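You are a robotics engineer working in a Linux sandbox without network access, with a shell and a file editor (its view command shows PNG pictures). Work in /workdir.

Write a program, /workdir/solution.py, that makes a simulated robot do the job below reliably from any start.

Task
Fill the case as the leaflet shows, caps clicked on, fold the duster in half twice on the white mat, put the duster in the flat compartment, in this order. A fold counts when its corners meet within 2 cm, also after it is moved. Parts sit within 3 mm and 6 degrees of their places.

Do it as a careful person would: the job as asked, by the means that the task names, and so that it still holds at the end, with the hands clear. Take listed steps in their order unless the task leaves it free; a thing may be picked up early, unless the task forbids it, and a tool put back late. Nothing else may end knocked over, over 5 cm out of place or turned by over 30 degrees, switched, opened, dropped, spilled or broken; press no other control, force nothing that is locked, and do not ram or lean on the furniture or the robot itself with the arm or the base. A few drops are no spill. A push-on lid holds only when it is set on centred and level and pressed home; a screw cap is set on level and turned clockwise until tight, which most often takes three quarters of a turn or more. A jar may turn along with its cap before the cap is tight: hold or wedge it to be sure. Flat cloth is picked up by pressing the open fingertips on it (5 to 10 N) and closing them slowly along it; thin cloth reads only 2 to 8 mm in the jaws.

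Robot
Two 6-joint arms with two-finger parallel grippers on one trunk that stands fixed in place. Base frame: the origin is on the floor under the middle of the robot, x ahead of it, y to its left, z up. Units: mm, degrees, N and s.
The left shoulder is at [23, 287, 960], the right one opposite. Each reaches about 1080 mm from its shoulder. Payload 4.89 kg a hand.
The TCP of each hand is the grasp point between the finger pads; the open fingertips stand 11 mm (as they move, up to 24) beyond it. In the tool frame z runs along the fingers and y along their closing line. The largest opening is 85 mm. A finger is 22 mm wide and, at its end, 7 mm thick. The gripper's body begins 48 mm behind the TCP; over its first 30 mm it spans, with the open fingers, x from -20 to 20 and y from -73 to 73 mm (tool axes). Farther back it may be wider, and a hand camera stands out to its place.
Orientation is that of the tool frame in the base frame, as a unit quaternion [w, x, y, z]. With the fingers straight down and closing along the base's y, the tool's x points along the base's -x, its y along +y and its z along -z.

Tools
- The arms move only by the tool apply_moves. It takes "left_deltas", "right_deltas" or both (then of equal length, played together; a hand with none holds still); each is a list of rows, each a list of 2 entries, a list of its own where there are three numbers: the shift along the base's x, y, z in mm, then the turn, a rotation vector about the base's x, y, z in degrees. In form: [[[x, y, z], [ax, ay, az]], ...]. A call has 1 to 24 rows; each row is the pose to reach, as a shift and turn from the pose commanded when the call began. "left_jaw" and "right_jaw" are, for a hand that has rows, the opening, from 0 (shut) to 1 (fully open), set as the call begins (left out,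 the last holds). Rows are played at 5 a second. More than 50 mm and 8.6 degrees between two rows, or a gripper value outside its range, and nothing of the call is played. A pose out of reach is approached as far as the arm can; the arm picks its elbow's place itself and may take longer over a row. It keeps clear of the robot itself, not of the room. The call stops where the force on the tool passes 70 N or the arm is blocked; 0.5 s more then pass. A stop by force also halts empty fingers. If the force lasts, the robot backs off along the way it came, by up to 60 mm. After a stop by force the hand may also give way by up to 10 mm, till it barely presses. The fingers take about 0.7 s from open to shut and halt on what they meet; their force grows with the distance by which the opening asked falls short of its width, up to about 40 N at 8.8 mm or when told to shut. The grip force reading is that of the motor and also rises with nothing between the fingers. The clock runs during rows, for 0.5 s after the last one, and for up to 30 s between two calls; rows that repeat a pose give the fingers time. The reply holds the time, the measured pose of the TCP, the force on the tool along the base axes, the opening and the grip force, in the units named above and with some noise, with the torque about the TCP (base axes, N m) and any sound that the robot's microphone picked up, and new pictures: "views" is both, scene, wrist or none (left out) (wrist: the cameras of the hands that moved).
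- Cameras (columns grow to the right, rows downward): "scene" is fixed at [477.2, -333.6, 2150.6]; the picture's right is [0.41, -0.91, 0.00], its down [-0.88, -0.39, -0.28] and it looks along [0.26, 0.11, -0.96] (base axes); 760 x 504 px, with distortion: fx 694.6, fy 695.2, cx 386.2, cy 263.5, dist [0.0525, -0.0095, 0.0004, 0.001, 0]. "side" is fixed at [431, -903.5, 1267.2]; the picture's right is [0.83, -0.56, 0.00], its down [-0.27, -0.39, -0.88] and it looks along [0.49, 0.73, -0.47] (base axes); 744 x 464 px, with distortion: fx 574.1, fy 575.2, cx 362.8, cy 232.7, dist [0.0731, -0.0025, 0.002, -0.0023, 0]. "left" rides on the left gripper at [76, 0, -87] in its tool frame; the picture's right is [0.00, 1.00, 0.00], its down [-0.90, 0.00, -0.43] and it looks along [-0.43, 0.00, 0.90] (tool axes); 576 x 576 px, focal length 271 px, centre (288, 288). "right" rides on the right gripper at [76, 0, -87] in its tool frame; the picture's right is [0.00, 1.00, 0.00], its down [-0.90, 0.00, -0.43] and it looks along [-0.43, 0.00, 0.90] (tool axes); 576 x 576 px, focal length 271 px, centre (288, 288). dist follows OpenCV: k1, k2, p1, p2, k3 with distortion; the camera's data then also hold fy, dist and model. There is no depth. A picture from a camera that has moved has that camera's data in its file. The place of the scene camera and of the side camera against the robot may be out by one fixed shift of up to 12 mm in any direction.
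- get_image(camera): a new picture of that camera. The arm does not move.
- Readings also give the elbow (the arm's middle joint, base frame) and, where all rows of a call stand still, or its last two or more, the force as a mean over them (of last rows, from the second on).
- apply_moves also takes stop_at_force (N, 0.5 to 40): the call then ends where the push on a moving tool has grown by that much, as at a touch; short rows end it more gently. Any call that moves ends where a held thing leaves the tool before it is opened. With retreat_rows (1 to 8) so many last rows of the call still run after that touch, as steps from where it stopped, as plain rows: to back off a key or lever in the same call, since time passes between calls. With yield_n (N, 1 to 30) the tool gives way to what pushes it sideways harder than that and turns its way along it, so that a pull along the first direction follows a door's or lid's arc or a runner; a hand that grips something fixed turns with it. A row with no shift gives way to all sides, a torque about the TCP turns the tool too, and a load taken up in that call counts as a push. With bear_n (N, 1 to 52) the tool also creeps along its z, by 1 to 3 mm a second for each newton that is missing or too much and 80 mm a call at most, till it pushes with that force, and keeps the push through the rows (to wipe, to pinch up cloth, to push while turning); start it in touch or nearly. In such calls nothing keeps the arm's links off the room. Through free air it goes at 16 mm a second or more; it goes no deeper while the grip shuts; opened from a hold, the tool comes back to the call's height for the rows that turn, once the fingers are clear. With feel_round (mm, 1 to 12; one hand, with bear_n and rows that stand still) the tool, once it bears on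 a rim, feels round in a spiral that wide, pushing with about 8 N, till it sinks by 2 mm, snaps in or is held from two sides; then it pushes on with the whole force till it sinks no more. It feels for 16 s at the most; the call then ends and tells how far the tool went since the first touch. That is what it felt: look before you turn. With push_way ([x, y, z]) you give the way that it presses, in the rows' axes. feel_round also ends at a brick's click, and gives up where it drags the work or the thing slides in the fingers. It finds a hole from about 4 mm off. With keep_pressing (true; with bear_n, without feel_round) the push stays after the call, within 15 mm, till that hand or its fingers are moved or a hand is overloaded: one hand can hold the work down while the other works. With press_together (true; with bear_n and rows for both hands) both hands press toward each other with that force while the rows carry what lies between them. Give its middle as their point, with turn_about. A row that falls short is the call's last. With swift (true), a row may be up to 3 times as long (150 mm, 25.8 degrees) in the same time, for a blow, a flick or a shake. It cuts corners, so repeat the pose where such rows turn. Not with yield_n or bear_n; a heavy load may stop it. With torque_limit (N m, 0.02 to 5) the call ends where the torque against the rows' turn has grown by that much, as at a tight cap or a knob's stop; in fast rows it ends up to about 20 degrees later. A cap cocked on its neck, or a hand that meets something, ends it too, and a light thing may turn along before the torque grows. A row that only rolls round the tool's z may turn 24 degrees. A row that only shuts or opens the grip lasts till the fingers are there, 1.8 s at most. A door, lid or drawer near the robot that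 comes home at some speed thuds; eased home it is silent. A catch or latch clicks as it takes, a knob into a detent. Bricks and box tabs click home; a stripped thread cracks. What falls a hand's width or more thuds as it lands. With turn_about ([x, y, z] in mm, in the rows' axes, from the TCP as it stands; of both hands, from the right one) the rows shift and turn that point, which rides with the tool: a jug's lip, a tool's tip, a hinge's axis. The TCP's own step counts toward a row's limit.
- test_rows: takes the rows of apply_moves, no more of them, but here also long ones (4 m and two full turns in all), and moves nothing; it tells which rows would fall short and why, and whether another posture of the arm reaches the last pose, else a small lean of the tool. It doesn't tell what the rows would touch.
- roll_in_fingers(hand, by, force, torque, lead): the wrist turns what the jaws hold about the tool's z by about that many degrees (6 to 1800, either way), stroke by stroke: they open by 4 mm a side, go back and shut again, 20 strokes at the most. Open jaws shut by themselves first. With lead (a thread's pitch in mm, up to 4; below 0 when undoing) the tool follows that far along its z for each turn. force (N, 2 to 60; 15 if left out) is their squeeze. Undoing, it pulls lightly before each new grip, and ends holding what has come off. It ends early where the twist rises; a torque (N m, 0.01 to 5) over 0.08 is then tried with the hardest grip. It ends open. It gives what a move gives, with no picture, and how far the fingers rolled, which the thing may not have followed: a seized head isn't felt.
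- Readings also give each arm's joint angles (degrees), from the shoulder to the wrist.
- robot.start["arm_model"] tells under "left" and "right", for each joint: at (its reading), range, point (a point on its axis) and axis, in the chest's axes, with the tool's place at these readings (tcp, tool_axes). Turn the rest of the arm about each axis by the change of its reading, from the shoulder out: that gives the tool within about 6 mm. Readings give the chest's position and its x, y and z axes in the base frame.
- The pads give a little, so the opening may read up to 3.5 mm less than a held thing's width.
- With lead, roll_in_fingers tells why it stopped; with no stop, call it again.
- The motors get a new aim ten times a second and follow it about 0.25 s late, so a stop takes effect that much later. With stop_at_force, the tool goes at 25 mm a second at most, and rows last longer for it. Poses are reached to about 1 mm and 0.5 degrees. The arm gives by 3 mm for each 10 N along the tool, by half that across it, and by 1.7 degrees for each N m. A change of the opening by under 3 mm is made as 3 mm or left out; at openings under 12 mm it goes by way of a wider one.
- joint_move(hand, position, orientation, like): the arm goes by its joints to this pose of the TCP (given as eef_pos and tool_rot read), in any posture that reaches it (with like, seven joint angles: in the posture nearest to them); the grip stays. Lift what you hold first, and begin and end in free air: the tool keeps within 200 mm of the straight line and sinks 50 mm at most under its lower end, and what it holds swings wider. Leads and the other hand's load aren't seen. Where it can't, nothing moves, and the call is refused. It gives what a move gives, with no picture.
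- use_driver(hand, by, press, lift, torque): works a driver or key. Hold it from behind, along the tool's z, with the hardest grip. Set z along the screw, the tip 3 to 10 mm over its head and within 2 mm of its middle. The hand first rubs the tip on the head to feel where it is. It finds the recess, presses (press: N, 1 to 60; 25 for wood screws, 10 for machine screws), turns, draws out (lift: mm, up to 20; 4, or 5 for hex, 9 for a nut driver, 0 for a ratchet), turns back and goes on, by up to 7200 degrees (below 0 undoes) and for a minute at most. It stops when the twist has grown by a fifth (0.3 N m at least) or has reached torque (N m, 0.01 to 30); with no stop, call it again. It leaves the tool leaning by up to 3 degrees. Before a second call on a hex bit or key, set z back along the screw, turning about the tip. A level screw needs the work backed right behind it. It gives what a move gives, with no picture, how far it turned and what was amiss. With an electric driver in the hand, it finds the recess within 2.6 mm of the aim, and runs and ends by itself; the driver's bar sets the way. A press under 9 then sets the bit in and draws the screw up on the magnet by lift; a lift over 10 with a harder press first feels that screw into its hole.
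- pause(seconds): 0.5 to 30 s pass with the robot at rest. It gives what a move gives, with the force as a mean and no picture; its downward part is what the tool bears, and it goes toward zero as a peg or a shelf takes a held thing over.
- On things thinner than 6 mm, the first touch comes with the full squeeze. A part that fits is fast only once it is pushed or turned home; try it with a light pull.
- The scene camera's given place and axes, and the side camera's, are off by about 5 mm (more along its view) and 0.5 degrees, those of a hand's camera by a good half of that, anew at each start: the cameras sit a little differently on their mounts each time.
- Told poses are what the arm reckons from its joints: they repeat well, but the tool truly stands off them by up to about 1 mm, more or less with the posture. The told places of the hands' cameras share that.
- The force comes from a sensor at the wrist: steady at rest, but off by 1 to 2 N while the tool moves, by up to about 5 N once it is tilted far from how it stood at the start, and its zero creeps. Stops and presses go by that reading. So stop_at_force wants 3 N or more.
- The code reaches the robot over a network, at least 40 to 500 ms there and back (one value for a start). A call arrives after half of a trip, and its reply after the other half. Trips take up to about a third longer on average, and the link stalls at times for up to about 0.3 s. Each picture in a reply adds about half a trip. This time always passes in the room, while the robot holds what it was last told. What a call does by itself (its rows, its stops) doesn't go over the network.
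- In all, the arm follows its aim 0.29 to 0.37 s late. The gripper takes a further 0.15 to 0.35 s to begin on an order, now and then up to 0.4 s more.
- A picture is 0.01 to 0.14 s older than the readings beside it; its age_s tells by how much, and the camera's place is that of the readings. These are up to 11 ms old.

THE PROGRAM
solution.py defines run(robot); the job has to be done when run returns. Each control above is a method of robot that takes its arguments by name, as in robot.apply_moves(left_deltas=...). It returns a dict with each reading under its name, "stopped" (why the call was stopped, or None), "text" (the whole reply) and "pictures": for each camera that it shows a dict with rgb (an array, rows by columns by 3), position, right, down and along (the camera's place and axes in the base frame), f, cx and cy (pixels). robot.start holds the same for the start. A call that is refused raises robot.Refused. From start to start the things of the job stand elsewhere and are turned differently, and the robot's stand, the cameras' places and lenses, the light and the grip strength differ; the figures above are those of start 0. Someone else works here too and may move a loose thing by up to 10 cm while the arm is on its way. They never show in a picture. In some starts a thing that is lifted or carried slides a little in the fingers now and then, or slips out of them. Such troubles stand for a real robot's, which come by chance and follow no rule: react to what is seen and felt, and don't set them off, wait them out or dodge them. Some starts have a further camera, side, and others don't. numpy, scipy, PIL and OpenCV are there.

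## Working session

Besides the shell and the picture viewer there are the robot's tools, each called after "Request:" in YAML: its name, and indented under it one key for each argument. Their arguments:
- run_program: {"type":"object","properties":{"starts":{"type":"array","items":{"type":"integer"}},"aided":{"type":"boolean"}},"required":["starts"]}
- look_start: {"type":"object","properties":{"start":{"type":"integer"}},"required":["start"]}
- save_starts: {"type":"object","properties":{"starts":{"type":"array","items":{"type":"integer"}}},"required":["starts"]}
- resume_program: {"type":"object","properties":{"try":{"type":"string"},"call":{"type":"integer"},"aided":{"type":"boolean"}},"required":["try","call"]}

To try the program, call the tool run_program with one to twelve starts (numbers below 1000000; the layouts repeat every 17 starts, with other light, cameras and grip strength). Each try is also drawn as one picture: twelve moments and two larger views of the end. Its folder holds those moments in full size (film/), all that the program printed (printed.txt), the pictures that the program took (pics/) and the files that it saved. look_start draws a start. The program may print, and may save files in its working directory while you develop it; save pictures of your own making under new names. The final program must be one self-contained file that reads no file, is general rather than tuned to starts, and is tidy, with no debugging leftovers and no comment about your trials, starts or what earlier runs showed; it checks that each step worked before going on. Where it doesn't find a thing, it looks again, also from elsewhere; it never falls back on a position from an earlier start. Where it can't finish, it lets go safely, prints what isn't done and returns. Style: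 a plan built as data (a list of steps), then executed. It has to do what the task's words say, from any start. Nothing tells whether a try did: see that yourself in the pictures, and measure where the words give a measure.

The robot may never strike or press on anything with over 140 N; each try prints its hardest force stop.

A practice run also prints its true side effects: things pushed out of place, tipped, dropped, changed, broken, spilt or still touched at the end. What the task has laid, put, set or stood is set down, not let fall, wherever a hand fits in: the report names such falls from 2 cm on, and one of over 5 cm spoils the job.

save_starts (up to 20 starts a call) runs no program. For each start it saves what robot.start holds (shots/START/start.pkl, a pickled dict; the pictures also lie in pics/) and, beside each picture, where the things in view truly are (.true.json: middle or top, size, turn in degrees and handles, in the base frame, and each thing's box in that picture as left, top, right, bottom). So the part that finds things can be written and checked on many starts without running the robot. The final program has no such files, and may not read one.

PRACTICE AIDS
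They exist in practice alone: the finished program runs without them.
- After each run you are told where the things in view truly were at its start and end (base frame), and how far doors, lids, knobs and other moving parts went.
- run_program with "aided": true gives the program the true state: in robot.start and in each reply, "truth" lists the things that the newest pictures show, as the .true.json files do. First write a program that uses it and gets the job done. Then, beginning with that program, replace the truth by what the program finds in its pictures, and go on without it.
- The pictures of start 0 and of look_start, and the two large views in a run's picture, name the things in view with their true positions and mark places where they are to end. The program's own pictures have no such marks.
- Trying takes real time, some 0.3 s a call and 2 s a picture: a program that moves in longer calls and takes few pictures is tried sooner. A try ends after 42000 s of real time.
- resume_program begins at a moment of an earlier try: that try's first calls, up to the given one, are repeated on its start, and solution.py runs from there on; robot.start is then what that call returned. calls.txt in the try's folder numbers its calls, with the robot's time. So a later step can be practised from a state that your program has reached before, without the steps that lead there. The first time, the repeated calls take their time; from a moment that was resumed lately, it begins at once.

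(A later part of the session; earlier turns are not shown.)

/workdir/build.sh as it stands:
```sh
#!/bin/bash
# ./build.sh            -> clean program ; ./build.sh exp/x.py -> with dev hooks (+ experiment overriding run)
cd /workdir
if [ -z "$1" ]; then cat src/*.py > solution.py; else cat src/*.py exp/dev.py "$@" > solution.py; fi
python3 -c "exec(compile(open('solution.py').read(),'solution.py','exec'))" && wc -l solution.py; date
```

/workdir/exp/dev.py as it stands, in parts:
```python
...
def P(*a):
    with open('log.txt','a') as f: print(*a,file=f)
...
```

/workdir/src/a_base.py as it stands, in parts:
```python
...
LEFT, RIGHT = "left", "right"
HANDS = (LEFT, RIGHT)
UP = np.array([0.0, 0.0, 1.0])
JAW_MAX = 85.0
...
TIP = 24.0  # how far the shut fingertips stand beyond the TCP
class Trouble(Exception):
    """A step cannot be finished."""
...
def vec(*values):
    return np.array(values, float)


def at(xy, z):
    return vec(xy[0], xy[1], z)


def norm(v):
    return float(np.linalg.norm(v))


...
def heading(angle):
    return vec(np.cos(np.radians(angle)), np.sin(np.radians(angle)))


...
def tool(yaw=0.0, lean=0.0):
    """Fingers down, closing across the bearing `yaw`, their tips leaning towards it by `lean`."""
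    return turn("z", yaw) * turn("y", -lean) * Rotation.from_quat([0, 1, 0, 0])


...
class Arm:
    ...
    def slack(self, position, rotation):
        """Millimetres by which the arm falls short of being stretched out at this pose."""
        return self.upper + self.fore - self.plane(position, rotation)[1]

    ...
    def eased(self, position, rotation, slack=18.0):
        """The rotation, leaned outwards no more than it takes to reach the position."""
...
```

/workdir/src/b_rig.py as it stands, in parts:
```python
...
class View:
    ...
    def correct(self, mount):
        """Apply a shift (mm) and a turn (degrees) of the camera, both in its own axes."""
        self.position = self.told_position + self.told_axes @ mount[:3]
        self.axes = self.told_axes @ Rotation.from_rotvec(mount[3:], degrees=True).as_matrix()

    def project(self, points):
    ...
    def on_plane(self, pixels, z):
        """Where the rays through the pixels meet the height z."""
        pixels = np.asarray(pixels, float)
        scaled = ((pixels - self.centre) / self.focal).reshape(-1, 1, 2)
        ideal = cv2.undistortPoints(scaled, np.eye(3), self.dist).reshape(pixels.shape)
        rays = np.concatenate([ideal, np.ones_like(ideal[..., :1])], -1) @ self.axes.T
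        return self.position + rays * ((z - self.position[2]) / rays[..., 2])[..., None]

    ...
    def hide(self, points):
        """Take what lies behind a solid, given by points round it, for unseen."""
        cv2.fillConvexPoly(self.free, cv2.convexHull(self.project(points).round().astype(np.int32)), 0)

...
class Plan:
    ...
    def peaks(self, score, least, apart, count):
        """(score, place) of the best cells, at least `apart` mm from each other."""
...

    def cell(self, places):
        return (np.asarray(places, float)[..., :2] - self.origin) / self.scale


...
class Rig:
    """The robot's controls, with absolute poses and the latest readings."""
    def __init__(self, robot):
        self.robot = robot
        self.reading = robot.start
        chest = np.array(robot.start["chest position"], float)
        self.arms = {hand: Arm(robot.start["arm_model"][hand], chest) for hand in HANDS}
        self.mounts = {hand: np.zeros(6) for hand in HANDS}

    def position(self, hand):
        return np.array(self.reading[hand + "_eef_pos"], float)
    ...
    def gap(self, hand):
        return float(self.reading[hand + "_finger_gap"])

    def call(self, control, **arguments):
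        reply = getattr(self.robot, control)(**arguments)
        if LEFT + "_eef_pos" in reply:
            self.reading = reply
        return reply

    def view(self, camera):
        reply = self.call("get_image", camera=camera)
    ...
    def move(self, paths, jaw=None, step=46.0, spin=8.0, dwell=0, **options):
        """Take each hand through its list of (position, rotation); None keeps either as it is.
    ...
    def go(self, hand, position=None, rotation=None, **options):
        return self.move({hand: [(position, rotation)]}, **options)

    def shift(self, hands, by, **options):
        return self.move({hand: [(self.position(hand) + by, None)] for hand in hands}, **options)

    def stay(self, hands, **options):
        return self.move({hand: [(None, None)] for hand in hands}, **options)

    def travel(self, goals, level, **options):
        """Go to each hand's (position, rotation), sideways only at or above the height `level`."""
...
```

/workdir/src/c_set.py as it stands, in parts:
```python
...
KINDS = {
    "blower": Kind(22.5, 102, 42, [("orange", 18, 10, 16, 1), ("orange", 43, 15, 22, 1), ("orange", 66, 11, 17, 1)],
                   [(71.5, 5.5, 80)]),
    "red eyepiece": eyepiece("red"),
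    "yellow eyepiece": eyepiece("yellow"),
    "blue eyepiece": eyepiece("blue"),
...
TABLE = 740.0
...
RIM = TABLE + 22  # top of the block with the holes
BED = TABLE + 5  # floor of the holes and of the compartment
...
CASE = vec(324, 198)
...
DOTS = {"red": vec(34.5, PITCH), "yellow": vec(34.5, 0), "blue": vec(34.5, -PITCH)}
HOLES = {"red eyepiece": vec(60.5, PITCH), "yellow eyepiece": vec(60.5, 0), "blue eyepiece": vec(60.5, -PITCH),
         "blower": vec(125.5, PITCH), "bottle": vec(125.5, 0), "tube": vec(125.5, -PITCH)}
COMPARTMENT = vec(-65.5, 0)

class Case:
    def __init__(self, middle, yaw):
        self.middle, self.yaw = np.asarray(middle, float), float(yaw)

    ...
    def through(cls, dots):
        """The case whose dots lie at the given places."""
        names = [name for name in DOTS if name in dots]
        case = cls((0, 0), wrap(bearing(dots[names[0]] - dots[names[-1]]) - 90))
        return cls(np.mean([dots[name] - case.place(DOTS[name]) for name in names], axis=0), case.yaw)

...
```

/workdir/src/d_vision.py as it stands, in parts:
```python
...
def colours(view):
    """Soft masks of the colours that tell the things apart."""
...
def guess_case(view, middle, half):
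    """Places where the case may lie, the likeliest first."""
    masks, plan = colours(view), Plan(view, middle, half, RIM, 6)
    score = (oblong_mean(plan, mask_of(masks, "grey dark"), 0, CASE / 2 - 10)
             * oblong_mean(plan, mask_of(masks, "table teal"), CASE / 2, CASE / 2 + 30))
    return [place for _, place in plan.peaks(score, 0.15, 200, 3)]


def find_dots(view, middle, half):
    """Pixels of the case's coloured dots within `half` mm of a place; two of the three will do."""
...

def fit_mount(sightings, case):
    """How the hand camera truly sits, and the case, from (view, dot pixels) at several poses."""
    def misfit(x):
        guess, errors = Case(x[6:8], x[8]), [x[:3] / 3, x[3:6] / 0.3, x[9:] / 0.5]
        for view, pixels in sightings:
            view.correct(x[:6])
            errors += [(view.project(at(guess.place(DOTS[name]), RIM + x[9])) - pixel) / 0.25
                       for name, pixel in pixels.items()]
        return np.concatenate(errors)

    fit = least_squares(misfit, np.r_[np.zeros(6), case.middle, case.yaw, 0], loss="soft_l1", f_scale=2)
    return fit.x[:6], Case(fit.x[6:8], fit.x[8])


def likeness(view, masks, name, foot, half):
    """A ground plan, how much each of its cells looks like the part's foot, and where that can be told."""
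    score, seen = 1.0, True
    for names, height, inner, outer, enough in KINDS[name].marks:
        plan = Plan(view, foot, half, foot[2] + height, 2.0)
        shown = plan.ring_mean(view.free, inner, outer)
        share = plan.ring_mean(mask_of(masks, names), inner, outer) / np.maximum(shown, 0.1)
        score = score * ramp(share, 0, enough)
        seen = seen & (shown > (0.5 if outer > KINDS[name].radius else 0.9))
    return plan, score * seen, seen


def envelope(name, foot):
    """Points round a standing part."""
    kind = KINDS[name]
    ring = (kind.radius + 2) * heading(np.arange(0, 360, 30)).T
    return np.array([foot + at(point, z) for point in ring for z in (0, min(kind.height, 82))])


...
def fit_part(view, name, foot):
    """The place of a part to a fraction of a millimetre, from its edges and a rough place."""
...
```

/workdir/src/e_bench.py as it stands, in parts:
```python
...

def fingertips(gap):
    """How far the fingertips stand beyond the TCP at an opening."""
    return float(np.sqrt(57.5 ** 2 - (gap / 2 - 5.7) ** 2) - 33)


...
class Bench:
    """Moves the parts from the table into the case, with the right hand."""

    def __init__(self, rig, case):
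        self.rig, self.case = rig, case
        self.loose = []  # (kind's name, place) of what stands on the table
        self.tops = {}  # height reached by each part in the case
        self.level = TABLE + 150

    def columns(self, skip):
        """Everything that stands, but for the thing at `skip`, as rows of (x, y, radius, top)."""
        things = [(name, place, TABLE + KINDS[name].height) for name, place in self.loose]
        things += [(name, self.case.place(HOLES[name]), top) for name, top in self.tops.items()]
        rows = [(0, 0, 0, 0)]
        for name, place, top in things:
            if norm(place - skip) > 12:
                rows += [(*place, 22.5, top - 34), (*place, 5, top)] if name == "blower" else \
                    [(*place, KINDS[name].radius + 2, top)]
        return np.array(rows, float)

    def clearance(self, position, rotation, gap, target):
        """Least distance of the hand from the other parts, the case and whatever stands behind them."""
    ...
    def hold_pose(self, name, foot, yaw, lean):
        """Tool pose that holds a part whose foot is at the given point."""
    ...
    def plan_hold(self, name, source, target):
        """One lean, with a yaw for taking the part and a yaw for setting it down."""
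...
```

```bash
cd /workdir && python3 - <<'EOF'
s=open('/workdir/src/d_vision.py').read()
s=s.replace('''def likeness(view, masks, name, foot, half):
    """A ground plan, how much each of its cells looks like the part's foot, and where that can be told."""
    score, seen = 1.0, True
    for names, height, inner, outer, enough in KINDS[name].marks:
''','''def likeness(view, masks, name, foot, half):
    """A ground plan, how much each of its cells looks like the part's foot, and where that can be told."""
    score, seen = 1.0, True
    for names, height, inner, outer, enough in KINDS[name].marks:
        if foot[2] > TABLE and (names == "table" or names.startswith("not")):
            continue
''')
a=s.index('def fit_mount'); b=s.index('def likeness')
s=s[:a]+'''def case_from(view, dots):
    return Case.through({name: view.on_plane(pixel, RIM)[:2] for name, pixel in dots.items()})


def fit_mount(sightings):
    """From (view, dot pixels) at several poses: how the hand camera truly sits, the case, and the misfit."""
    def misfit(x):
        case, errors = Case(x[6:8], x[8]), [x[:3] / 3, x[3:6] / 0.3]
        for view, dots in sightings:
            view.correct(x[:6])
            errors += [(view.project(at(case.place(DOTS[name]), RIM)) - pixel) / 0.25
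                       for name, pixel in dots.items()]
        return np.concatenate(errors)

    first = case_from(*sightings[0])
    fit = least_squares(misfit, np.r_[np.zeros(6), first.middle, first.yaw])
    return fit.x[:6], Case(fit.x[6:8], fit.x[8]), float(np.sqrt(np.mean(fit.fun ** 2)))


'''+s[b:]
open('/workdir/src/d_vision.py','w').write(s)

s=open('/workdir/src/b_rig.py').read()
s=s.replace('''        self.mounts = {hand: np.zeros(6) for hand in HANDS}
''','''        self.mounts = {hand: np.zeros(6) for hand in HANDS}
        self.snaps = 0
''').replace('''            self.reading = reply
''','''            self.reading = reply
        self.snaps += any(line.startswith("heard") and ("snap" in line or "click" in line)
                          for line in reply["text"].splitlines())
''')
s=s.replace('''    def cell(self, places):''','''    def places(self):
        return self.place(np.stack(np.indices(self.seen.shape)[::-1], -1))

    def cell(self, places):''')
open('/workdir/src/b_rig.py','w').write(s)

s=open('/workdir/src/c_set.py').read()
s=s.replace('COMPARTMENT = ','OVERLAP = 11.0  # how far a cap reaches down over its part\nCOMPARTMENT = ')
open('/workdir/src/c_set.py','w').write(s)

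s=open('/workdir/src/e_bench.py').read()
a=s.index('    def __init__(self, rig, case):'); b=s.index('    def columns(')
s=s[:a]+'''    def __init__(self, rig):
        self.rig = rig
        self.case = None
        self.loose = []  # (kind's name, place) of what is known to stand on the table
        self.left = {name: kind.count for name, kind in KINDS.items()}
        self.tops = {}  # height reached by each part in the case, cap included
        self.carried = None  # (kind's name, pose at which it was taken)

    # ---- where things are

    def hover(self, position, rotation, level=LEVEL, **options):
        above = at(position, level)
        goal = (above, self.rig.arms[RIGHT].eased(above, rotation, 8))
        return self.rig.travel({RIGHT: goal}, min(level, LEVEL + 40), dwell=1, **options)

    def sight_dots(self, place, height, swing=0.0, beyond=0.0, half=190):
        """(view, dot pixels) with the hand above a place."""
        radial = self.rig.arms[RIGHT].radial(place)
        self.hover(place + heading(radial) * beyond, tool(radial + swing), TABLE + height)
        view = self.rig.view(RIGHT)
        return view, find_dots(view, place, half)

    def locate_case(self):
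        """Find the case, and by its dots how the hand camera sits."""
        rig = self.rig
        rig.travel({LEFT: PARKED[LEFT]}, LEVEL + 100)
        guesses = guess_case(rig.view("scene"), *WORKSPACE)[:1]
        for attempt in range(8):
            if not guesses:
                rig.travel({RIGHT: PARKED[RIGHT]}, LEVEL + 100)
                guesses = guess_case(rig.view("scene"), *WORKSPACE) + [vec(x, -120) for x in (480, 680, 880)]
            sightings = [self.sight_dots(guesses.pop(0) + DOTS["yellow"], 320, half=260)]
            if len(sightings[0][1]) < 3:
                continue
            middle = case_from(*sightings[0]).place(DOTS["yellow"])
            sightings += [self.sight_dots(middle, *pose) for pose in ((160, -70, -15), (150, 0, 40), (160, 70, -15))]
            mount, self.case, misfit = fit_mount(sightings)
            if misfit < 2.5 and all(dots for _, dots in sightings):
                rig.mounts[RIGHT] = mount
                return
            guesses.insert(0, self.case.middle)
        raise Trouble("the case was not found")

    def follow_case(self):
        """Measure the case anew, from elsewhere if need be; returns whether the hand had to move."""
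        view, middle = self.rig.view(RIGHT), self.case.place(DOTS["yellow"])
        dots, level = find_dots(view, middle, 150), self.rig.position(RIGHT)[2] - TABLE
        for height, beyond in ((max(level, 170), -20), (260, -30), (320, 50), (320, -110), (None, None)):
            if dots:
                self.case = case_from(view, dots)
                return height != max(level, 170)
            if height:
                view, dots = self.sight_dots(middle, height, beyond=beyond, half=260)
        raise Trouble("the case is no longer in sight")

    def notice(self, view):
        """Bring the list of loose parts up to date with a picture; returns those that it shows."""
        masks, shown = colours(view), []
        for name in self.tops:
            view.hide(envelope(name, at(self.case.place(HOLES[name]), BED)))
        reach = 0.95 * (view.position[2] - TABLE)
        for name in (name for name in KINDS if self.left[name]):
            plan, score, seen = likeness(view, masks, name, at(view.position, TABLE), reach)
            places = plan.places()
            local = self.case.local(places)
            seen &= np.linalg.norm(places - view.position[:2], axis=2) < reach
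            score *= seen & (np.abs(local) > CASE / 2 + 5).any(2) & (np.abs(local - YARD[0]) < YARD[1]).all(2)
            known = [place for other, place in self.loose if other == name]
            found = [place for likely, place in plan.peaks(score, 0.3, 36, 8)
                     if likely > 0.62 or any(norm(place - old) < 12 for old in known)][:self.left[name]]
            hidden = [old for old in known if all(norm(old - place) > 30 for place in found)
                      and not (seen & (np.linalg.norm(places - old, axis=2) < 6)).sum() > 24]
            self.loose = [entry for entry in self.loose if entry[0] != name]
            self.loose += [(name, place) for place in (found + hidden)[:self.left[name]]]
            for place in found:
                view.hide(envelope(name, at(place, TABLE)))
                shown.append((name, place))
        return shown

    def survey(self, wanted=None):
        """Look over the table from one place after another, until the wanted part (or all) is known."""
        for x, y, height in SURVEY:
            self.hover(self.case.place((x, y)), tool(0), TABLE + height, jaw=JAW_MAX)
            self.notice(self.rig.view(RIGHT))
            names = [name for name, _ in self.loose]
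            if wanted in names or len(names) == sum(self.left.values()):
                return
        if wanted:
            raise Trouble(f"no {wanted} stands on the table")

    def shows(self, name, hole, floor):
        """Whether the hand's camera finds a part at its place in the case."""
        view, foot = self.rig.view(RIGHT), at(self.case.place(HOLES[hole]), floor)
        _, score, _ = likeness(view, colours(view), name, foot, 40)
        return score[18:23, 18:23].max() > 0.3 and norm(fit_part(view, name, foot) - foot[:2]) < 2.6

    # ---- how the hand fits in

'''+s[b:]
s=s.replace('''def fingertips(gap):''','''LEVEL = TABLE + 150  # at this height the empty hand passes over every part
WORKSPACE = (vec(750, -100), vec(600, 800))  # middle and half size of what the arms can reach
YARD = (vec(20, -230), vec(350, 340))  # the same for where parts may stand, in the case's axes
SURVEY = [(-10, -240, 320), (150, -240, 280), (-110, -130, 230), (170, -100, 230), (-80, -390, 230),
          (170, -390, 230), (40, -260, 200), (-170, 20, 260)]
PARKED = {LEFT: (vec(330, 620, 1080), tool(20)), RIGHT: (vec(300, -680, 1080), tool(-30))}
DOWN = [0, 0, -1]


def fingertips(gap):''')
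s+='''
    # ---- moving parts

    def lower(self, position, rotation, by_feel, **options):
        """Go down to a pose, the last millimetres by feel; returns by how much the hand stays above it."""
        if not self.rig.go(RIGHT, position + UP * by_feel, rotation, step=32, dwell=1, **options):
            self.rig.go(RIGHT, position, rotation, stop_at_force=8)
        return self.rig.position(RIGHT)[2] - position[2]

    def holds(self, name):
        """Whether the part is in the jaws; the blower's rubber gives."""
        squeeze = 2 * KINDS[name].radius - self.rig.gap(RIGHT)
        return -2.5 < squeeze < (17 if name == "blower" else 8) and self.rig.reading["right_gripper_force"] > 10

    def let_go(self, name):
        self.rig.stay([RIGHT], jaw=2 * KINDS[name].radius + 9)
        self.carried = None
        self.hover(self.rig.position(RIGHT), self.rig.rotation(RIGHT), LEVEL + 15, step=35)

    def put_back(self):
        """Stand the part in the hand where it was taken from."""
        name, (position, rotation) = self.carried
        self.hover(position, rotation, position[2] + 125)
        self.lower(position - UP * 8, rotation, 30)
        self.let_go(name)

    def take(self, name, target):
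        """Pick a part up; returns the lean and the yaw at which to set it down on the target, or None."""
        rig, kind = self.rig, KINDS[name]
        if name not in dict(self.loose):
            self.survey(name)
        place = dict(self.loose)[name]
        lean, yaw, last_yaw = self.plan_hold(name, at(place, TABLE), target)
        self.hover(*self.hold_pose(name, at(place, TABLE), yaw, lean), LEVEL + 15 * (kind.height > 70), jaw=JAW_MAX)
        view = rig.view(RIGHT)
        near = [seen for other, seen in self.notice(view) if other == name and norm(seen - place) < 20]
        if not near:
            self.loose = [entry for entry in self.loose if entry[1] is not place]
            return None
        place, opening = fit_part(view, name, at(near[0], TABLE)), 2 * kind.radius + 14
        position, rotation = self.hold_pose(name, at(place, TABLE), yaw, lean)
        if self.clearance(position, rotation, opening, place) < 0 < self.clearance(
                *self.hold_pose(name, at(place, TABLE), *self.plan_hold(name, at(place, TABLE), target)[1::-1]),
                opening, place):
            return None
        if self.lower(position, rotation, min(kind.height - kind.grip, 30) + 16, jaw=opening) < 3:
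            rig.stay([RIGHT], jaw=0)
        self.loose = [entry for entry in self.loose if norm(entry[1] - place) > 20]
        if not self.holds(name):
            self.let_go(name)
            return None
        self.carried = (name, (position, rotation))
        return lean, last_yaw

    def aim(self, name, hole, floor, lean, yaw):
        """Carry the part above its place; returns the pose that has it home, or None if it was lost."""
        for _ in range(3):
            position, rotation = self.hold_pose(name, at(self.case.place(HOLES[hole]), floor), yaw, lean)
            level = max(position[2] - floor + BED + 114, LEVEL)
            self.hover(position, rotation, level)
            if not self.holds(name):
                return None
            self.follow_case()
            foot = at(self.case.place(HOLES[hole]), floor)
            if norm(self.hold_pose(name, foot, yaw, lean)[0] - position) < 8:
                break
        position, rotation = self.hold_pose(name, foot, yaw, lean)
        if norm(self.rig.position(RIGHT)[:2] - position[:2]) > 10:
            self.hover(position, rotation, level)
        return (position, rotation) if self.holds(name) else None

    def bring(self, name, hole, floor, depth):
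        """Fetch a part and lower it until it has gone `depth` mm into or over what takes it."""
        rig = self.rig
        for _ in range(7):
            hold = self.take(name, at(self.case.place(HOLES[hole]), floor))
            for search in (4, 6) if hold else ():
                pose = self.aim(name, hole, floor, *hold)
                if not pose:
                    break
                short = self.lower(pose[0] - UP * 6, pose[1], depth + 18) - 6
                if short > 2.5:
                    found = rig.stay([RIGHT], bear_n=16, feel_round=search, push_way=DOWN)
                    short = rig.position(RIGHT)[2] - pose[0][2] - (depth - 8 if found else 0)
                if short < 2.5 and self.holds(name):
                    return
            if self.carried and self.holds(name):
                self.put_back()
            self.carried = None
        raise Trouble(f"the {name} could not be brought to its place")

    def confirm(self, name, hole, floor):
        """Whether a part is seen at its place, if need be after a second look from elsewhere."""
        if self.shows(name, hole, floor):
            return True
        place = self.case.place(HOLES[hole])
        self.hover(place - (25, 0), tool(self.rig.arms[RIGHT].radial(place)), LEVEL + 50, jaw=JAW_MAX)
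        self.follow_case()
        return self.shows(name, hole, floor)

    def seat(self, name):
        """Stand a part in its hole."""
        for _ in range(3):
            self.bring(name, name, BED, RIM - BED)
            self.let_go(name)
            if self.confirm(name, name, BED):
                self.left[name] -= 1
                self.tops[name] = BED + KINDS[name].height
                return
        raise Trouble(f"the {name} does not sit in its hole")

    def press(self, hole, floor):
        """Push a cap home with the shut fingertips; returns whether it clicked or is down."""
        rig, snaps = self.rig, self.rig.snaps
        top = at(self.case.place(HOLES[hole]), floor + 14)
        for lean in range(0, 50, 4):
            yaw = rig.arms[RIGHT].radial(top)
            tips = top + at(heading(yaw) * 9 * bool(lean), 11 * np.sin(np.radians(lean)))
            rotation = tool(yaw, lean)
            position = tips - rotation.apply(UP) * TIP
            if rig.arms[RIGHT].slack(position, rotation) > 12:
                break
        self.hover(position, rotation, LEVEL + 15, jaw=0)
        self.lower(position - UP * 4, rotation, 24)
        for force in (35, 52):
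            if rig.snaps == snaps:
                rig.stay([RIGHT], bear_n=force, push_way=DOWN, dwell=5)
        down = rig.position(RIGHT)[2] - position[2] < 1
        self.hover(position, rotation, LEVEL + 15, step=35)
        return rig.snaps > snaps or down

    def cap(self, name, hole):
        """Set a cap on a part in the case and click it home."""
        rig, floor = self.rig, self.tops[hole] - OVERLAP
        for _ in range(3):
            snaps = rig.snaps
            self.bring(name, hole, floor, OVERLAP)
            if rig.snaps == snaps:
                rig.shift([RIGHT], UP * -10, step=3, dwell=1)
            self.let_go(name)
            if (rig.snaps > snaps or self.press(hole, floor)) and self.confirm(name, hole, floor):
                self.left[name] -= 1
                self.tops[hole] = floor + KINDS[name].height
                return
        raise Trouble(f"the {name} is not on")
'''
open('/workdir/src/e_bench.py','w').write(s)
EOF
cat > src/z_plan.py <<'EOF'


# ---------------------------------------------------------------- the job

PLAN = [
    ("find the case", "bench", "locate_case"),
    ("find the parts", "bench", "survey"),
    ("put the tube in", "bench", "seat", "tube"),
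    ("put the bottle in", "bench", "seat", "bottle"),
    ("put the blower in", "bench", "seat", "blower"),
    ("put the blue eyepiece in", "bench", "seat", "blue eyepiece"),
    ("put the yellow eyepiece in", "bench", "seat", "yellow eyepiece"),
    ("put the red eyepiece in", "bench", "seat", "red eyepiece"),
    ("cap the bottle", "bench", "cap", "teal cap", "bottle"),
    ("cap the tube", "bench", "cap", "green cap", "tube"),
    ("cap the blue eyepiece", "bench", "cap", "white cap", "blue eyepiece"),
    ("cap the yellow eyepiece", "bench", "cap", "white cap", "yellow eyepiece"),
    ("cap the red eyepiece", "bench", "cap", "white cap", "red eyepiece"),
]


def run(robot):
    rig = Rig(robot)
    bench = Bench(rig)
    workers = {"bench": bench}
    for index, (_, worker, action, *arguments) in enumerate(PLAN):
        try:
            getattr(workers[worker], action)(*arguments)
        except (Trouble, robot.Refused) as trouble:
            print(f"Stopped, since {trouble}. Not done:", "; ".join(step[0] for step in PLAN[index:]))
            break
    else:
        print("Done.")
    if bench.carried:
        bench.put_back()
    rig.travel(PARKED, LEVEL + 100)
EOF
python3 - <<'EOF'
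s=open('/workdir/exp/dev.py').read()
s=s.replace("    return r\nRig.call=_c","""    if 'heard' in r['text'] and not DEV.get('keys'): DEV['keys']=1; P('KEYS',[k for k in r if not k.startswith(('left','right'))])
    return r
Rig.call=_c
NAMES={'red eyepiece':'red eyepiece','yellow eyepiece':'yellow eyepiece','blue eyepiece':'blue eyepiece','brass extender tube':'tube','lens fluid bottle':'bottle','orange dust blower':'blower','white eye cap':'white cap','green tube cap':'green cap','teal bottle cap':'teal cap'}
def tr(name): return [(t['centre'],t['tilt']) for t in (DEV['truth'] or []) if NAMES.get(t['name'])==name]
def spy(owner,name,after=None):
    f=owner[name] if isinstance(owner,dict) else getattr(owner,name)
    def wrapped(*a,**k):
        if after is None: P('=====',name,[x for x in a[1:] if isinstance(x,(str,int,float))])
        r=f(*a,**k)
        if after: P('  >>',name,after(r,*a))
        return r
    if isinstance(owner,dict): owner[name]=wrapped
    else: setattr(owner,name,wrapped)
spy(Bench,'seat'); spy(Bench,'cap'); spy(Bench,'survey'); spy(Bench,'put_back'); spy(Bench,'press')
spy(Bench,'plan_hold',lambda r,*a:np.round(r))
spy(Bench,'lower',lambda r,*a:round(r,1))
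spy(Bench,'shows',lambda r,s,n,*a:(r,tr(n)))
spy(Bench,'follow_case',lambda r,s:(r,s.case.middle.round(1),round(s.case.yaw,2)))
spy(Bench,'notice',lambda r,s,v:(len(r),len(s.loose),sum(s.left.values()),'WRONG' if DEV['truth'] and any(tr(n) and min(norm(np.array(c[:2])-p) for c,_ in tr(n))>10 for n,p in s.loose) else '',' '.join('%s%s'%(n[:3]+n[-3:],p.round().astype(int).tolist()) for n,p in s.loose)))
spy(globals(),'fit_part',lambda r,v,n,f:(n,r.round(1),(r-f[:2]).round(1),min([(np.array(c[:2])-r).round(1).tolist() for c,_ in tr(n)],key=norm,default=None)))
spy(globals(),'fit_mount',lambda r,s:(r[0].round(2),r[1].middle.round(1),round(r[1].yaw,2),round(r[2],2),[len(d) for _,d in s]))""")
open('/workdir/exp/dev.py','w').write(s)
EOF
cat > exp/x_case2.py <<'EOF'
# the green cap is not pushed while held, so that the fingertip press gets tried
_cap=Bench.cap
def _cp(s,name,hole):
    if name=='white cap' and hole=='red eyepiece' or name=='teal cap':
        sh=s.rig.shift; s.rig.shift=lambda *a,**k:None
        try: return _cap(s,name,hole)
        finally: s.rig.shift=sh
    return _cap(s,name,hole)
Bench.cap=_cp
EOF
./build.sh exp/x_case2.py
```

```text
1279 solution.py
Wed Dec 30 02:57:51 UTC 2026
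```

Request:
run_program:
  starts: [3,17,31]
  aided: true

```text
start 3: the program ran to its end; ended at 198 s after 116 calls; force stops 0; side effects: none; picture: runs/009_start3/film.png
truly, at the start (base frame, mm): eyepiece case middle [439.0, -255.0, 752.0], turned -91.0 degrees; red eyepiece middle [278.0, -502.0, 771.0], turned 65.0 degrees; yellow eyepiece middle [303.0, -421.0, 771.0], turned 76.0 degrees; blue eyepiece middle [548.0, -505.0, 771.0], turned -3.0 degrees; brass extender tube middle [525.0, -675.0, 779.0], turned 109.0 degrees; lens fluid bottle middle [374.0, -527.0, 780.0], turned -168.0 degrees; orange dust blower middle [556.0, -400.0, 791.0], turned 8.0 degrees; white eye cap middle [278.0, -614.0, 747.0], turned 65.0 degrees; white eye cap middle [421.0, -416.0, 747.0], turned -45.0 degrees; white eye cap middle [537.0, -598.0, 747.0], turned 60.0 degrees; green tube cap middle [354.0, -639.0, 747.0], turned -96.0 degrees; teal bottle cap middle [486.0, -424.0, 747.0], turned -134.0 degrees; duster middle [394.0, 60.0, 760.0], its own corners [[372.0, 137.0, 743.0], [425.0, 61.0, 743.0], [471.0, -49.0, 747.0], [354.0, 43.0, 743.0]], 25% lying open; white mat top [440.0, 50.0, 742.0], turned -90.0 degrees; flat compartment top [374.0, -253.0, 745.0], turned -91.0 degrees; finned lamp block middle [410.0, -1010.0, 762.0], turned -90.0 degrees
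truly, at the end (base frame, mm): eyepiece case middle [440.0, -255.0, 752.0], turned -91.0 degrees; red eyepiece middle [278.0, -502.0, 771.0], turned 65.0 degrees; yellow eyepiece middle [303.0, -421.0, 771.0], turned 76.0 degrees; blue eyepiece middle [498.0, -319.0, 776.0], turned 21.0 degrees; brass extender tube middle [563.0, -320.0, 784.0], turned 148.0 degrees; lens fluid bottle middle [564.0, -258.0, 785.0], turned -90.0 degrees; orange dust blower middle [566.0, -196.0, 796.0], turned -36.0 degrees; white eye cap middle [278.0, -614.0, 747.0], turned 65.0 degrees; white eye cap middle [421.0, -416.0, 747.0], turned -45.0 degrees; white eye cap middle [537.0, -598.0, 747.0], turned 60.0 degrees; green tube cap middle [354.0, -639.0, 747.0], turned -96.0 degrees; teal bottle cap middle [486.0, -424.0, 747.0], turned -134.0 degrees; duster middle [394.0, 60.0, 760.0], its own corners [[372.0, 137.0, 743.0], [425.0, 61.0, 743.0], [471.0, -49.0, 747.0], [354.0, 43.0, 743.0]], 25% lying open; white mat top [440.0, 50.0, 742.0], turned -90.0 degrees; flat compartment top [374.0, -253.0, 745.0], turned -91.0 degrees
Stopped, since the yellow eyepiece could not be brought to its place. Not done: put the yellow eyepiece in; put the red eyepiece in; cap the bottle; cap the tube; cap the blue eyepiece; cap the yellow eyepiece; cap the red eyepiece

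start 17: the program ran to its end; ended at 381 s after 189 calls; force stops 0; side effects: none; picture: runs/009_start17/film.png
truly, at the start (base frame, mm): eyepiece case middle [882.0, -169.0, 752.0], turned -96.0 degrees; red eyepiece middle [910.0, -326.0, 771.0], turned -176.0 degrees; yellow eyepiece middle [762.0, -402.0, 771.0], turned -169.0 degrees; blue eyepiece middle [667.0, -198.0, 771.0], turned -129.0 degrees; brass extender tube middle [1026.0, -401.0, 779.0], turned 170.0 degrees; lens fluid bottle middle [706.0, -368.0, 780.0], turned 64.0 degrees; orange dust blower middle [855.0, -508.0, 791.0], turned 147.0 degrees; white eye cap middle [765.0, -501.0, 747.0], turned -102.0 degrees; white eye cap middle [832.0, -350.0, 747.0], turned -149.0 degrees; white eye cap middle [924.0, -410.0, 747.0], turned 7.0 degrees; green tube cap middle [992.0, -506.0, 747.0], turned 25.0 degrees; teal bottle cap middle [984.0, -344.0, 747.0], turned -167.0 degrees; duster middle [827.0, 130.0, 757.0], its own corners [[807.0, 209.0, 743.0], [818.0, 131.0, 743.0], [890.0, 9.0, 743.0], [773.0, 90.0, 743.0]], 23% lying open; white mat top [840.0, 150.0, 742.0], turned -90.0 degrees; flat compartment top [816.0, -162.0, 745.0], turned -96.0 degrees
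truly, at the end (base frame, mm): eyepiece case middle [882.0, -170.0, 752.0], turned -96.0 degrees; red eyepiece middle [948.0, -115.0, 776.0], turned -139.0 degrees; yellow eyepiece middle [942.0, -176.0, 776.0], turned -131.0 degrees; blue eyepiece middle [935.0, -238.0, 776.0], turned -137.0 degrees; brass extender tube middle [1000.0, -245.0, 784.0], turned 179.0 degrees; lens fluid bottle middle [1006.0, -183.0, 785.0], turned 25.0 degrees; orange dust blower middle [1012.0, -121.0, 796.0], turned 132.0 degrees; white eye cap middle [935.0, -238.0, 803.0], turned -75.0 degrees; white eye cap middle [942.0, -176.0, 803.0], turned -123.0 degrees; white eye cap middle [948.0, -115.0, 803.0], turned 46.0 degrees; green tube cap middle [1000.0, -245.0, 819.0], turned 48.0 degrees; teal bottle cap middle [1006.0, -183.0, 821.0], turned -160.0 degrees; duster middle [827.0, 130.0, 757.0], its own corners [[807.0, 209.0, 743.0], [818.0, 131.0, 743.0], [890.0, 9.0, 743.0], [773.0, 90.0, 743.0]], 23% lying open; white mat top [840.0, 150.0, 742.0], turned -90.0 degrees; flat compartment top [816.0, -163.0, 745.0], turned -96.0 degrees
Done.

start 31: the program ran to its end; ended at 279 s after 163 calls; force stops 0; side effects: none; picture: runs/009_start31/film.png
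truly, at the start (base frame, mm): eyepiece case middle [770.0, 2.0, 752.0], turned -93.0 degrees; red eyepiece middle [702.0, -339.0, 771.0], turned -43.0 degrees; yellow eyepiece middle [911.0, -274.0, 771.0], turned -66.0 degrees; blue eyepiece middle [729.0, -210.0, 771.0], turned -66.0 degrees; brass extender tube middle [780.0, -281.0, 779.0], turned 109.0 degrees; lens fluid bottle middle [990.0, -78.0, 780.0], turned -49.0 degrees; orange dust blower middle [802.0, -199.0, 791.0], turned -25.0 degrees; white eye cap middle [983.0, -252.0, 747.0], turned 128.0 degrees; white eye cap middle [987.0, -165.0, 747.0], turned 166.0 degrees; white eye cap middle [631.0, -324.0, 747.0], turned -80.0 degrees; green tube cap middle [883.0, -197.0, 747.0], turned -11.0 degrees; teal bottle cap middle [777.0, -427.0, 747.0], turned 159.0 degrees; duster middle [806.0, 282.0, 758.0], its own corners [[766.0, 352.0, 743.0], [803.0, 287.0, 743.0], [890.0, 177.0, 743.0], [769.0, 248.0, 743.0]], 21% lying open; white mat top [790.0, 300.0, 742.0], turned -90.0 degrees; flat compartment top [704.0, 6.0, 745.0], turned -93.0 degrees
truly, at the end (base frame, mm): eyepiece case middle [770.0, 3.0, 752.0], turned -93.0 degrees; red eyepiece middle [834.0, 61.0, 776.0], turned -3.0 degrees; yellow eyepiece middle [829.0, -1.0, 776.0], turned -31.0 degrees; blue eyepiece middle [827.0, -63.0, 776.0], turned -58.0 degrees; brass extender tube middle [891.0, -66.0, 784.0], turned 122.0 degrees; lens fluid bottle middle [895.0, -4.0, 785.0], turned 6.0 degrees; orange dust blower middle [898.0, 57.0, 796.0], turned -63.0 degrees; white eye cap middle [827.0, -63.0, 803.0], turned 151.0 degrees; white eye cap middle [834.0, 61.0, 803.0], turned -173.0 degrees; white eye cap middle [829.0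, -1.0, 803.0], turned -53.0 degrees; green tube cap middle [891.0, -66.0, 819.0], turned -4.0 degrees; teal bottle cap middle [895.0, -4.0, 821.0], turned -174.0 degrees; duster middle [806.0, 282.0, 758.0], its own corners [[766.0, 352.0, 743.0], [803.0, 287.0, 743.0], [890.0, 177.0, 743.0], [769.0, 248.0, 743.0]], 21% lying open; white mat top [790.0, 300.0, 742.0], turned -90.0 degrees; flat compartment top [704.0, 6.0, 745.0], turned -93.0 degrees
Done.
```

```bash
cd /workdir; grep -E "fit_mount|=====|lower|fit_part|plan_hold|heard|since|KEYS|shows|WRONG" runs/009_start17/log.txt | cut -c1-190 | sed -e 's/np.float64//g' | head -90; echo; grep -E ">>|=====" runs/009_start3/log.txt | cut -c1-250 | sed -e 's/np.float64//g' | sed -n '1,6p;34,62p'
```

```text
  >> fit_mount (array([-1.24, -1.52,  2.09,  0.28,  0.12,  0.04]), array([ 882. , -169.1]), -6.15, 0.33, [3, 3, 3, 3])
===== survey []
  >> notice (9, 9, 11, '', 'blower[854, -508] redece[910, -328] yelece[762, -402] tubube[1024, -402] grecap[994, -506] whicap[766, -500] whicap[832, -350] whicap[924, -410] teacap[984, -344]
  >> notice (5, 9, 11, '', 'blower[854, -508] redece[911, -327] yelece[762, -402] tubube[1025, -401] grecap[993, -505] whicap[925, -411] whicap[766, -500] whicap[832, -350] teacap[983, -345]
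  >> notice (6, 11, 11, '', 'blower[854, -508] redece[910, -326] yelece[762, -402] bluece[668, -198] tubube[1025, -401] bottle[706, -368] grecap[993, -505] whicap[832, -350] whicap[766, -500
===== seat ['tube']
  >> plan_hold [16.  1. 11.]
  >> notice (4, 11, 11, '', 'blower[854, -508] redece[910, -326] yelece[762, -402] bluece[668, -198] tubube[1026, -400] bottle[706, -368] grecap[992, -506] whicap[924, -410] whicap[832, -350
  >> fit_part ('tube', array([1026.5, -401.1]), array([ 0.4, -0.8]), [-0.5, 0.1])
#19 t=37 r=87 take/lower  r[1023.9 -400.6  843.3] F[ 0 -2  0] g53.3/0  
#20 t=40 r=93 take/lower  r[1023.7 -401.6  806.1] F[ 0 -2  0] g53.3/0  
  >> lower 0.7
#24 t=48 r=118 bring/lower  r[ 997.6 -243.9  839.1] F[ 0 -2 -1] g37.6/33  
#25 t=51 r=127 bring/lower  r[ 997.6 -244.7  811. ] F[ 1 -1  0] g37.6/33  stopped in row 1 (right hand): the force on the tool changed by as much as was asked; the commanded pose now lies on
  >> lower 6.6
#28 t=54 r=138 confirm/shows get_image  
  >> fit_part ('tube', array([1000.3, -244.5]), array([ 0.2, -0.4]), [-0.3, 0.5])
  >> shows (True, [([1000.0, -244.0, 784.0], 0)])
===== seat ['bottle']
  >> plan_hold [ 28.   5. -34.]
  >> notice (2, 10, 10, '', 'blower[854, -508] redece[910, -326] yelece[762, -402] bluece[668, -198] bottle[704, -368] grecap[992, -506] whicap[924, -410] whicap[832, -350] whicap[766, -500]
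  >> fit_part ('bottle', array([ 706.2, -368. ]), array([1.8, 0.4]), [-0.2, 0.0])
#31 t=61 r=154 take/lower  r[ 701.  -368.   843.8] F[ 1 -2  0] g40.3/0  
#32 t=64 r=160 take/lower  r[ 700.8 -368.6  797.3] F[ 0 -3 -1] g40.3/0  
  >> lower -0.4
#36 t=72 r=185 bring/lower  r[1002.9 -180.1  831.5] F[ 1 -2  0] g25.6/34  
#37 t=74 r=192 bring/lower  r[1002.5 -179.8  819. ] F[ 0 -2  1] g25.6/33  stopped in row 1 (right hand): the force on the tool changed by as much as was asked; the commanded pose now lies on
  >> lower 22.3
#38 t=84 r=227 seat/bring  r[1000.4 -181.8  803. ] F[ 1 -2  1] g25.6/34  the right tool went since the first touch: [-1.8, -2.0, 0.2] | stopped in row 1 (right hand): it sank and bears again
#41 t=88 r=237 confirm/shows get_image  
  >> fit_part ('bottle', array([1005.8, -183.3]), array([-1. , -0.6]), [-0.8, 0.3])
  >> shows (True, [([1005.0, -183.0, 785.0], 0)])
===== seat ['blower']
  >> plan_hold [ 32.  -6. -23.]
  >> notice (2, 9, 9, '', 'blower[854, -507] redece[910, -326] yelece[762, -402] bluece[668, -198] grecap[992, -506] whicap[836, -353] whicap[924, -410] whicap[766, -500] teacap[984, -344]')
  >> fit_part ('blower', array([ 854.3, -507.9]), array([ 0.4, -0.8]), [0.7, -0.1])
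#44 t=94 r=250 take/lower  r[ 849.1 -507.6  835.3] F[ 0 -3  0] g59.2/0  
#45 t=97 r=255 take/lower  r[ 849.7 -507.1  789.8] F[ 0 -3 -1] g59.2/0  
  >> lower 0.2
#52 t=113 r=302 bring/lower  r[1008.4 -120.2  823.1] F[ 1 -3  0] g36.0/33  
#53 t=115 r=311 bring/lower  r[1009.  -120.5  793.2] F[ 2 -4  6] g36.0/33  
  >> lower 4.6
#56 t=120 r=327 confirm/shows get_image  
  >> fit_part ('blower', array([1011.9, -121.2]), array([-1. ,  0.8]), [0.1, 0.2])
  >> shows (True, [([1012.0, -121.0, 796.0], 0)])
===== seat ['blue eyepiece']
  >> plan_hold [ 0. 20. 12.]
  >> fit_part ('blue eyepiece', array([ 667.4, -198.1]), array([-0.8,  0.6]), [-0.4, 0.1])
#59 t=126 r=343 take/lower  r[ 667.9 -198.6  828. ] F[0 0 0] g51.1/0  
#60 t=128 r=349 take/lower  r[ 667.1 -198.   796.2] F[ 0 -1  0] g51.1/0  
  >> lower 0.1
#64 t=136 r=378 bring/lower  r[ 935.5 -237.4  830.8] F[ 0 -1 -1] g36.4/34  
#65 t=139 r=388 bring/lower  r[ 935.1 -238.1  801.3] F[0 0 1] g36.4/33  stopped in row 1 (right hand): the force on the tool changed by as much as was asked; the commanded pose now lies on t
  >> lower 6.2
#68 t=143 r=400 confirm/shows get_image  
  >> fit_part ('blue eyepiece', array([ 934.8, -238.3]), array([ 0. , -0.4]), [-0.8, 0.3])
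  >> shows (True, [([934.0, -238.0, 776.0], 0)])
===== seat ['yellow eyepiece']
  >> plan_hold [ 4.  1. 39.]
  >> fit_part ('yellow eyepiece', array([ 762.6, -402.3]), array([0.6, 0. ]), [-0.6, 0.3])
#71 t=149 r=415 take/lower  r[ 761.9 -402.   827.9] F[ 1 -1  0] g51.1/0  
#72 t=151 r=420 take/lower  r[ 762.1 -402.4  796.7] F[ 0 -1  0] g51.1/0  
  >> lower 0.7
#76 t=159 r=448 bring/lower  r[ 940.8 -177.6  830.7] F[ 0 -1 -1] g36.4/34  
#77 t=162 r=459 bring/lower  r[ 941.  -176.7  801.3] F[ 0 -1  1] g36.4/34  stopped in row 1 (right hand): the force on the tool changed by as much as was asked; the commanded pose now lies o
  >> lower 6.3
#80 t=166 r=472 confirm/shows get_image  
  >> fit_part ('yellow eyepiece', array([ 941.6, -177.1]), array([ 0. , -0.4]), [-0.6, 0.1])
  >> shows (True, [([941.0, -177.0, 776.0], 0)])
===== seat ['red eyepiece']
  >> plan_hold [ 8.  6. 43.]
  >> fit_part ('red eyepiece', array([ 910.5, -326.7]), array([ 0.4, -0.2]), [-0.5, 0.7])
#83 t=171 r=485 take/lower  r[ 909.4 -326.9  828. ] F[ 0 -1  0] g51.1/0  
#84 t=174 r=490 take/lower  r[ 909.  -326.7  796.1] F[ 0 -1  1] g51.1/0  
  >> lower 0.1
#88 t=184 r=518 bring/lower  r[ 947.4 -114.8  829.6] F[ 0 -1 -1] g36.7/34  
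#89 t=186 r=527 bring/lower  r[ 947.6 -115.5  801.1] F[1 0 1] g36.7/34  stopped in row 1 (right hand): the force on the tool changed by as much as was asked; the commanded pose now lies on t
  >> lower 6.1
#92 t=190 r=540 confirm/shows get_image  
  >> fit_part ('red eyepiece', array([ 948.5, -115.5]), array([ 0.2, -0.6]), [-0.5, 0.5])
  >> shows (True, [([948.0, -115.0, 776.0], 0)])
===== cap ['teal cap', 'bottle']
  >> plan_hold [16.  5. 14.]
  >> fit_part ('teal cap', array([ 983.4, -344.5]), array([-0.8, -0.4]), [0.6, 0.5])
#95 t=196 r=555 take/lower  r[ 979.5 -344.5  797.9] F[ 0 -2  0] g36.4/0  
#96 t=198 r=561 take/lower  r[ 979.6 -344.4  768.5] F[ 0 -2  0] g36.4/0  
  >> lower 0.2
#100 t=205 r=585 bring/lower  r[1001.9 -184.6  864.7] F[ 1 -2  0] g22.0/34  
#101 t=207 r=593 bring/lower  r[1002.4 -185.   843.9] F[ 0 -2  1] g22.0/34  stopped in row 1 (right hand): the force on the tool changed by as much as was asked; the commanded pose now lies 
  >> lower 7.6

  >> fit_mount (array([-2.3 , -0.83,  4.37, -0.07,  0.06,  0.02]), array([ 438.3, -255.9]), -1.35, 0.34, [3, 3, 3, 3])
===== survey []
  >> notice (11, 11, 11, '', 'blower[555, -402] redece[279, -504] yelece[303, -422] bluece[547, -506] tubube[525, -676] bottle[373, -528] grecap[355, -640] whicap[421, -418] whicap[277, -616] whicap[537, -600] teacap[485, -426]')
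===== seat ['tube']
  >> plan_hold [  0. -29.  11.]
  >> notice (3, 11, 11, '', 'blower[555, -402] redece[279, -504] yelece[303, -422] bluece[546, -506] tubube[524, -674] bottle[373, -528] grecap[355, -640] whicap[536, -598] whicap[421, -418] whicap[277, -616] teacap[485, -426]')
  >> fit_part ('blue eyepiece', array([ 546.9, -505.7]), array([ 0. , -0.4]), [1.1, 0.7])
  >> lower 0.0
  >> follow_case (np.False_, array([ 438.3, -255.9]), -1.37)
  >> lower 6.0
  >> fit_part ('blue eyepiece', array([ 497.1, -319.7]), array([-0.2, -0.4]), [0.9, 0.7])
  >> shows (True, [([498.0, -319.0, 776.0], 0)])
===== seat ['yellow eyepiece']
  >> plan_hold [ 0. -0. 44.]
  >> notice (4, 7, 7, '', 'redece[278, -503] yelece[302, -421] grecap[354, -640] whicap[420, -417] whicap[276, -615] whicap[535, -599] teacap[485, -425]')
  >> fit_part ('yellow eyepiece', array([ 302.3, -421.7]), array([ 0. , -0.4]), [0.7, 0.7])
  >> lower 37.7
===== survey ['yellow eyepiece']
  >> notice (7, 7, 7, '', 'redece[279, -504] yelece[303, -422] grecap[353, -640] whicap[277, -614] whicap[419, -418] whicap[535, -600] teacap[485, -426]')
  >> plan_hold [ 0. -1. 44.]
  >> notice (4, 7, 7, '', 'redece[278, -502] yelece[302, -422] grecap[353, -640] whicap[420, -416] whicap[276, -616] whicap[535, -600] teacap[485, -426]')
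  >> fit_part ('yellow eyepiece', array([ 302. , -421.5]), array([-0.2,  0.8]), [1.0, 0.5])
  >> lower 35.9
===== survey ['yellow eyepiece']
  >> notice (7, 7, 7, '', 'redece[278, -503] yelece[302, -421] grecap[354, -639] whicap[420, -417] whicap[278, -615] whicap[536, -599] teacap[484, -425]')
  >> plan_hold [ 0. -0. 44.]
  >> notice (4, 7, 7, '', 'redece[277, -503] yelece[301, -421] grecap[354, -639] whicap[277, -615] whicap[421, -417] whicap[536, -599] teacap[484, -425]')
  >> fit_part ('yellow eyepiece', array([ 302.5, -421.5]), array([ 1.2, -0.6]), [0.5, 0.5])
  >> lower 32.5
===== survey ['yellow eyepiece']
  >> notice (7, 7, 7, '', 'redece[278, -502] yelece[302, -422] grecap[354, -638] whicap[278, -614] whicap[420, -416] whicap[536, -598] teacap[484, -426]')
  >> plan_hold [ 0. -1. 44.]
  >> notice (4, 7, 7, '', 'redece[278, -503] yelece[302, -421] grecap[354, -638] whicap[420, -417] whicap[276, -615] whicap[536, -598] teacap[484, -426]')
  >> fit_part ('yellow eyepiece', array([ 302.3, -421.7]), array([ 0. , -0.6]), [0.7, 0.7])
  >> lower 34.0
```

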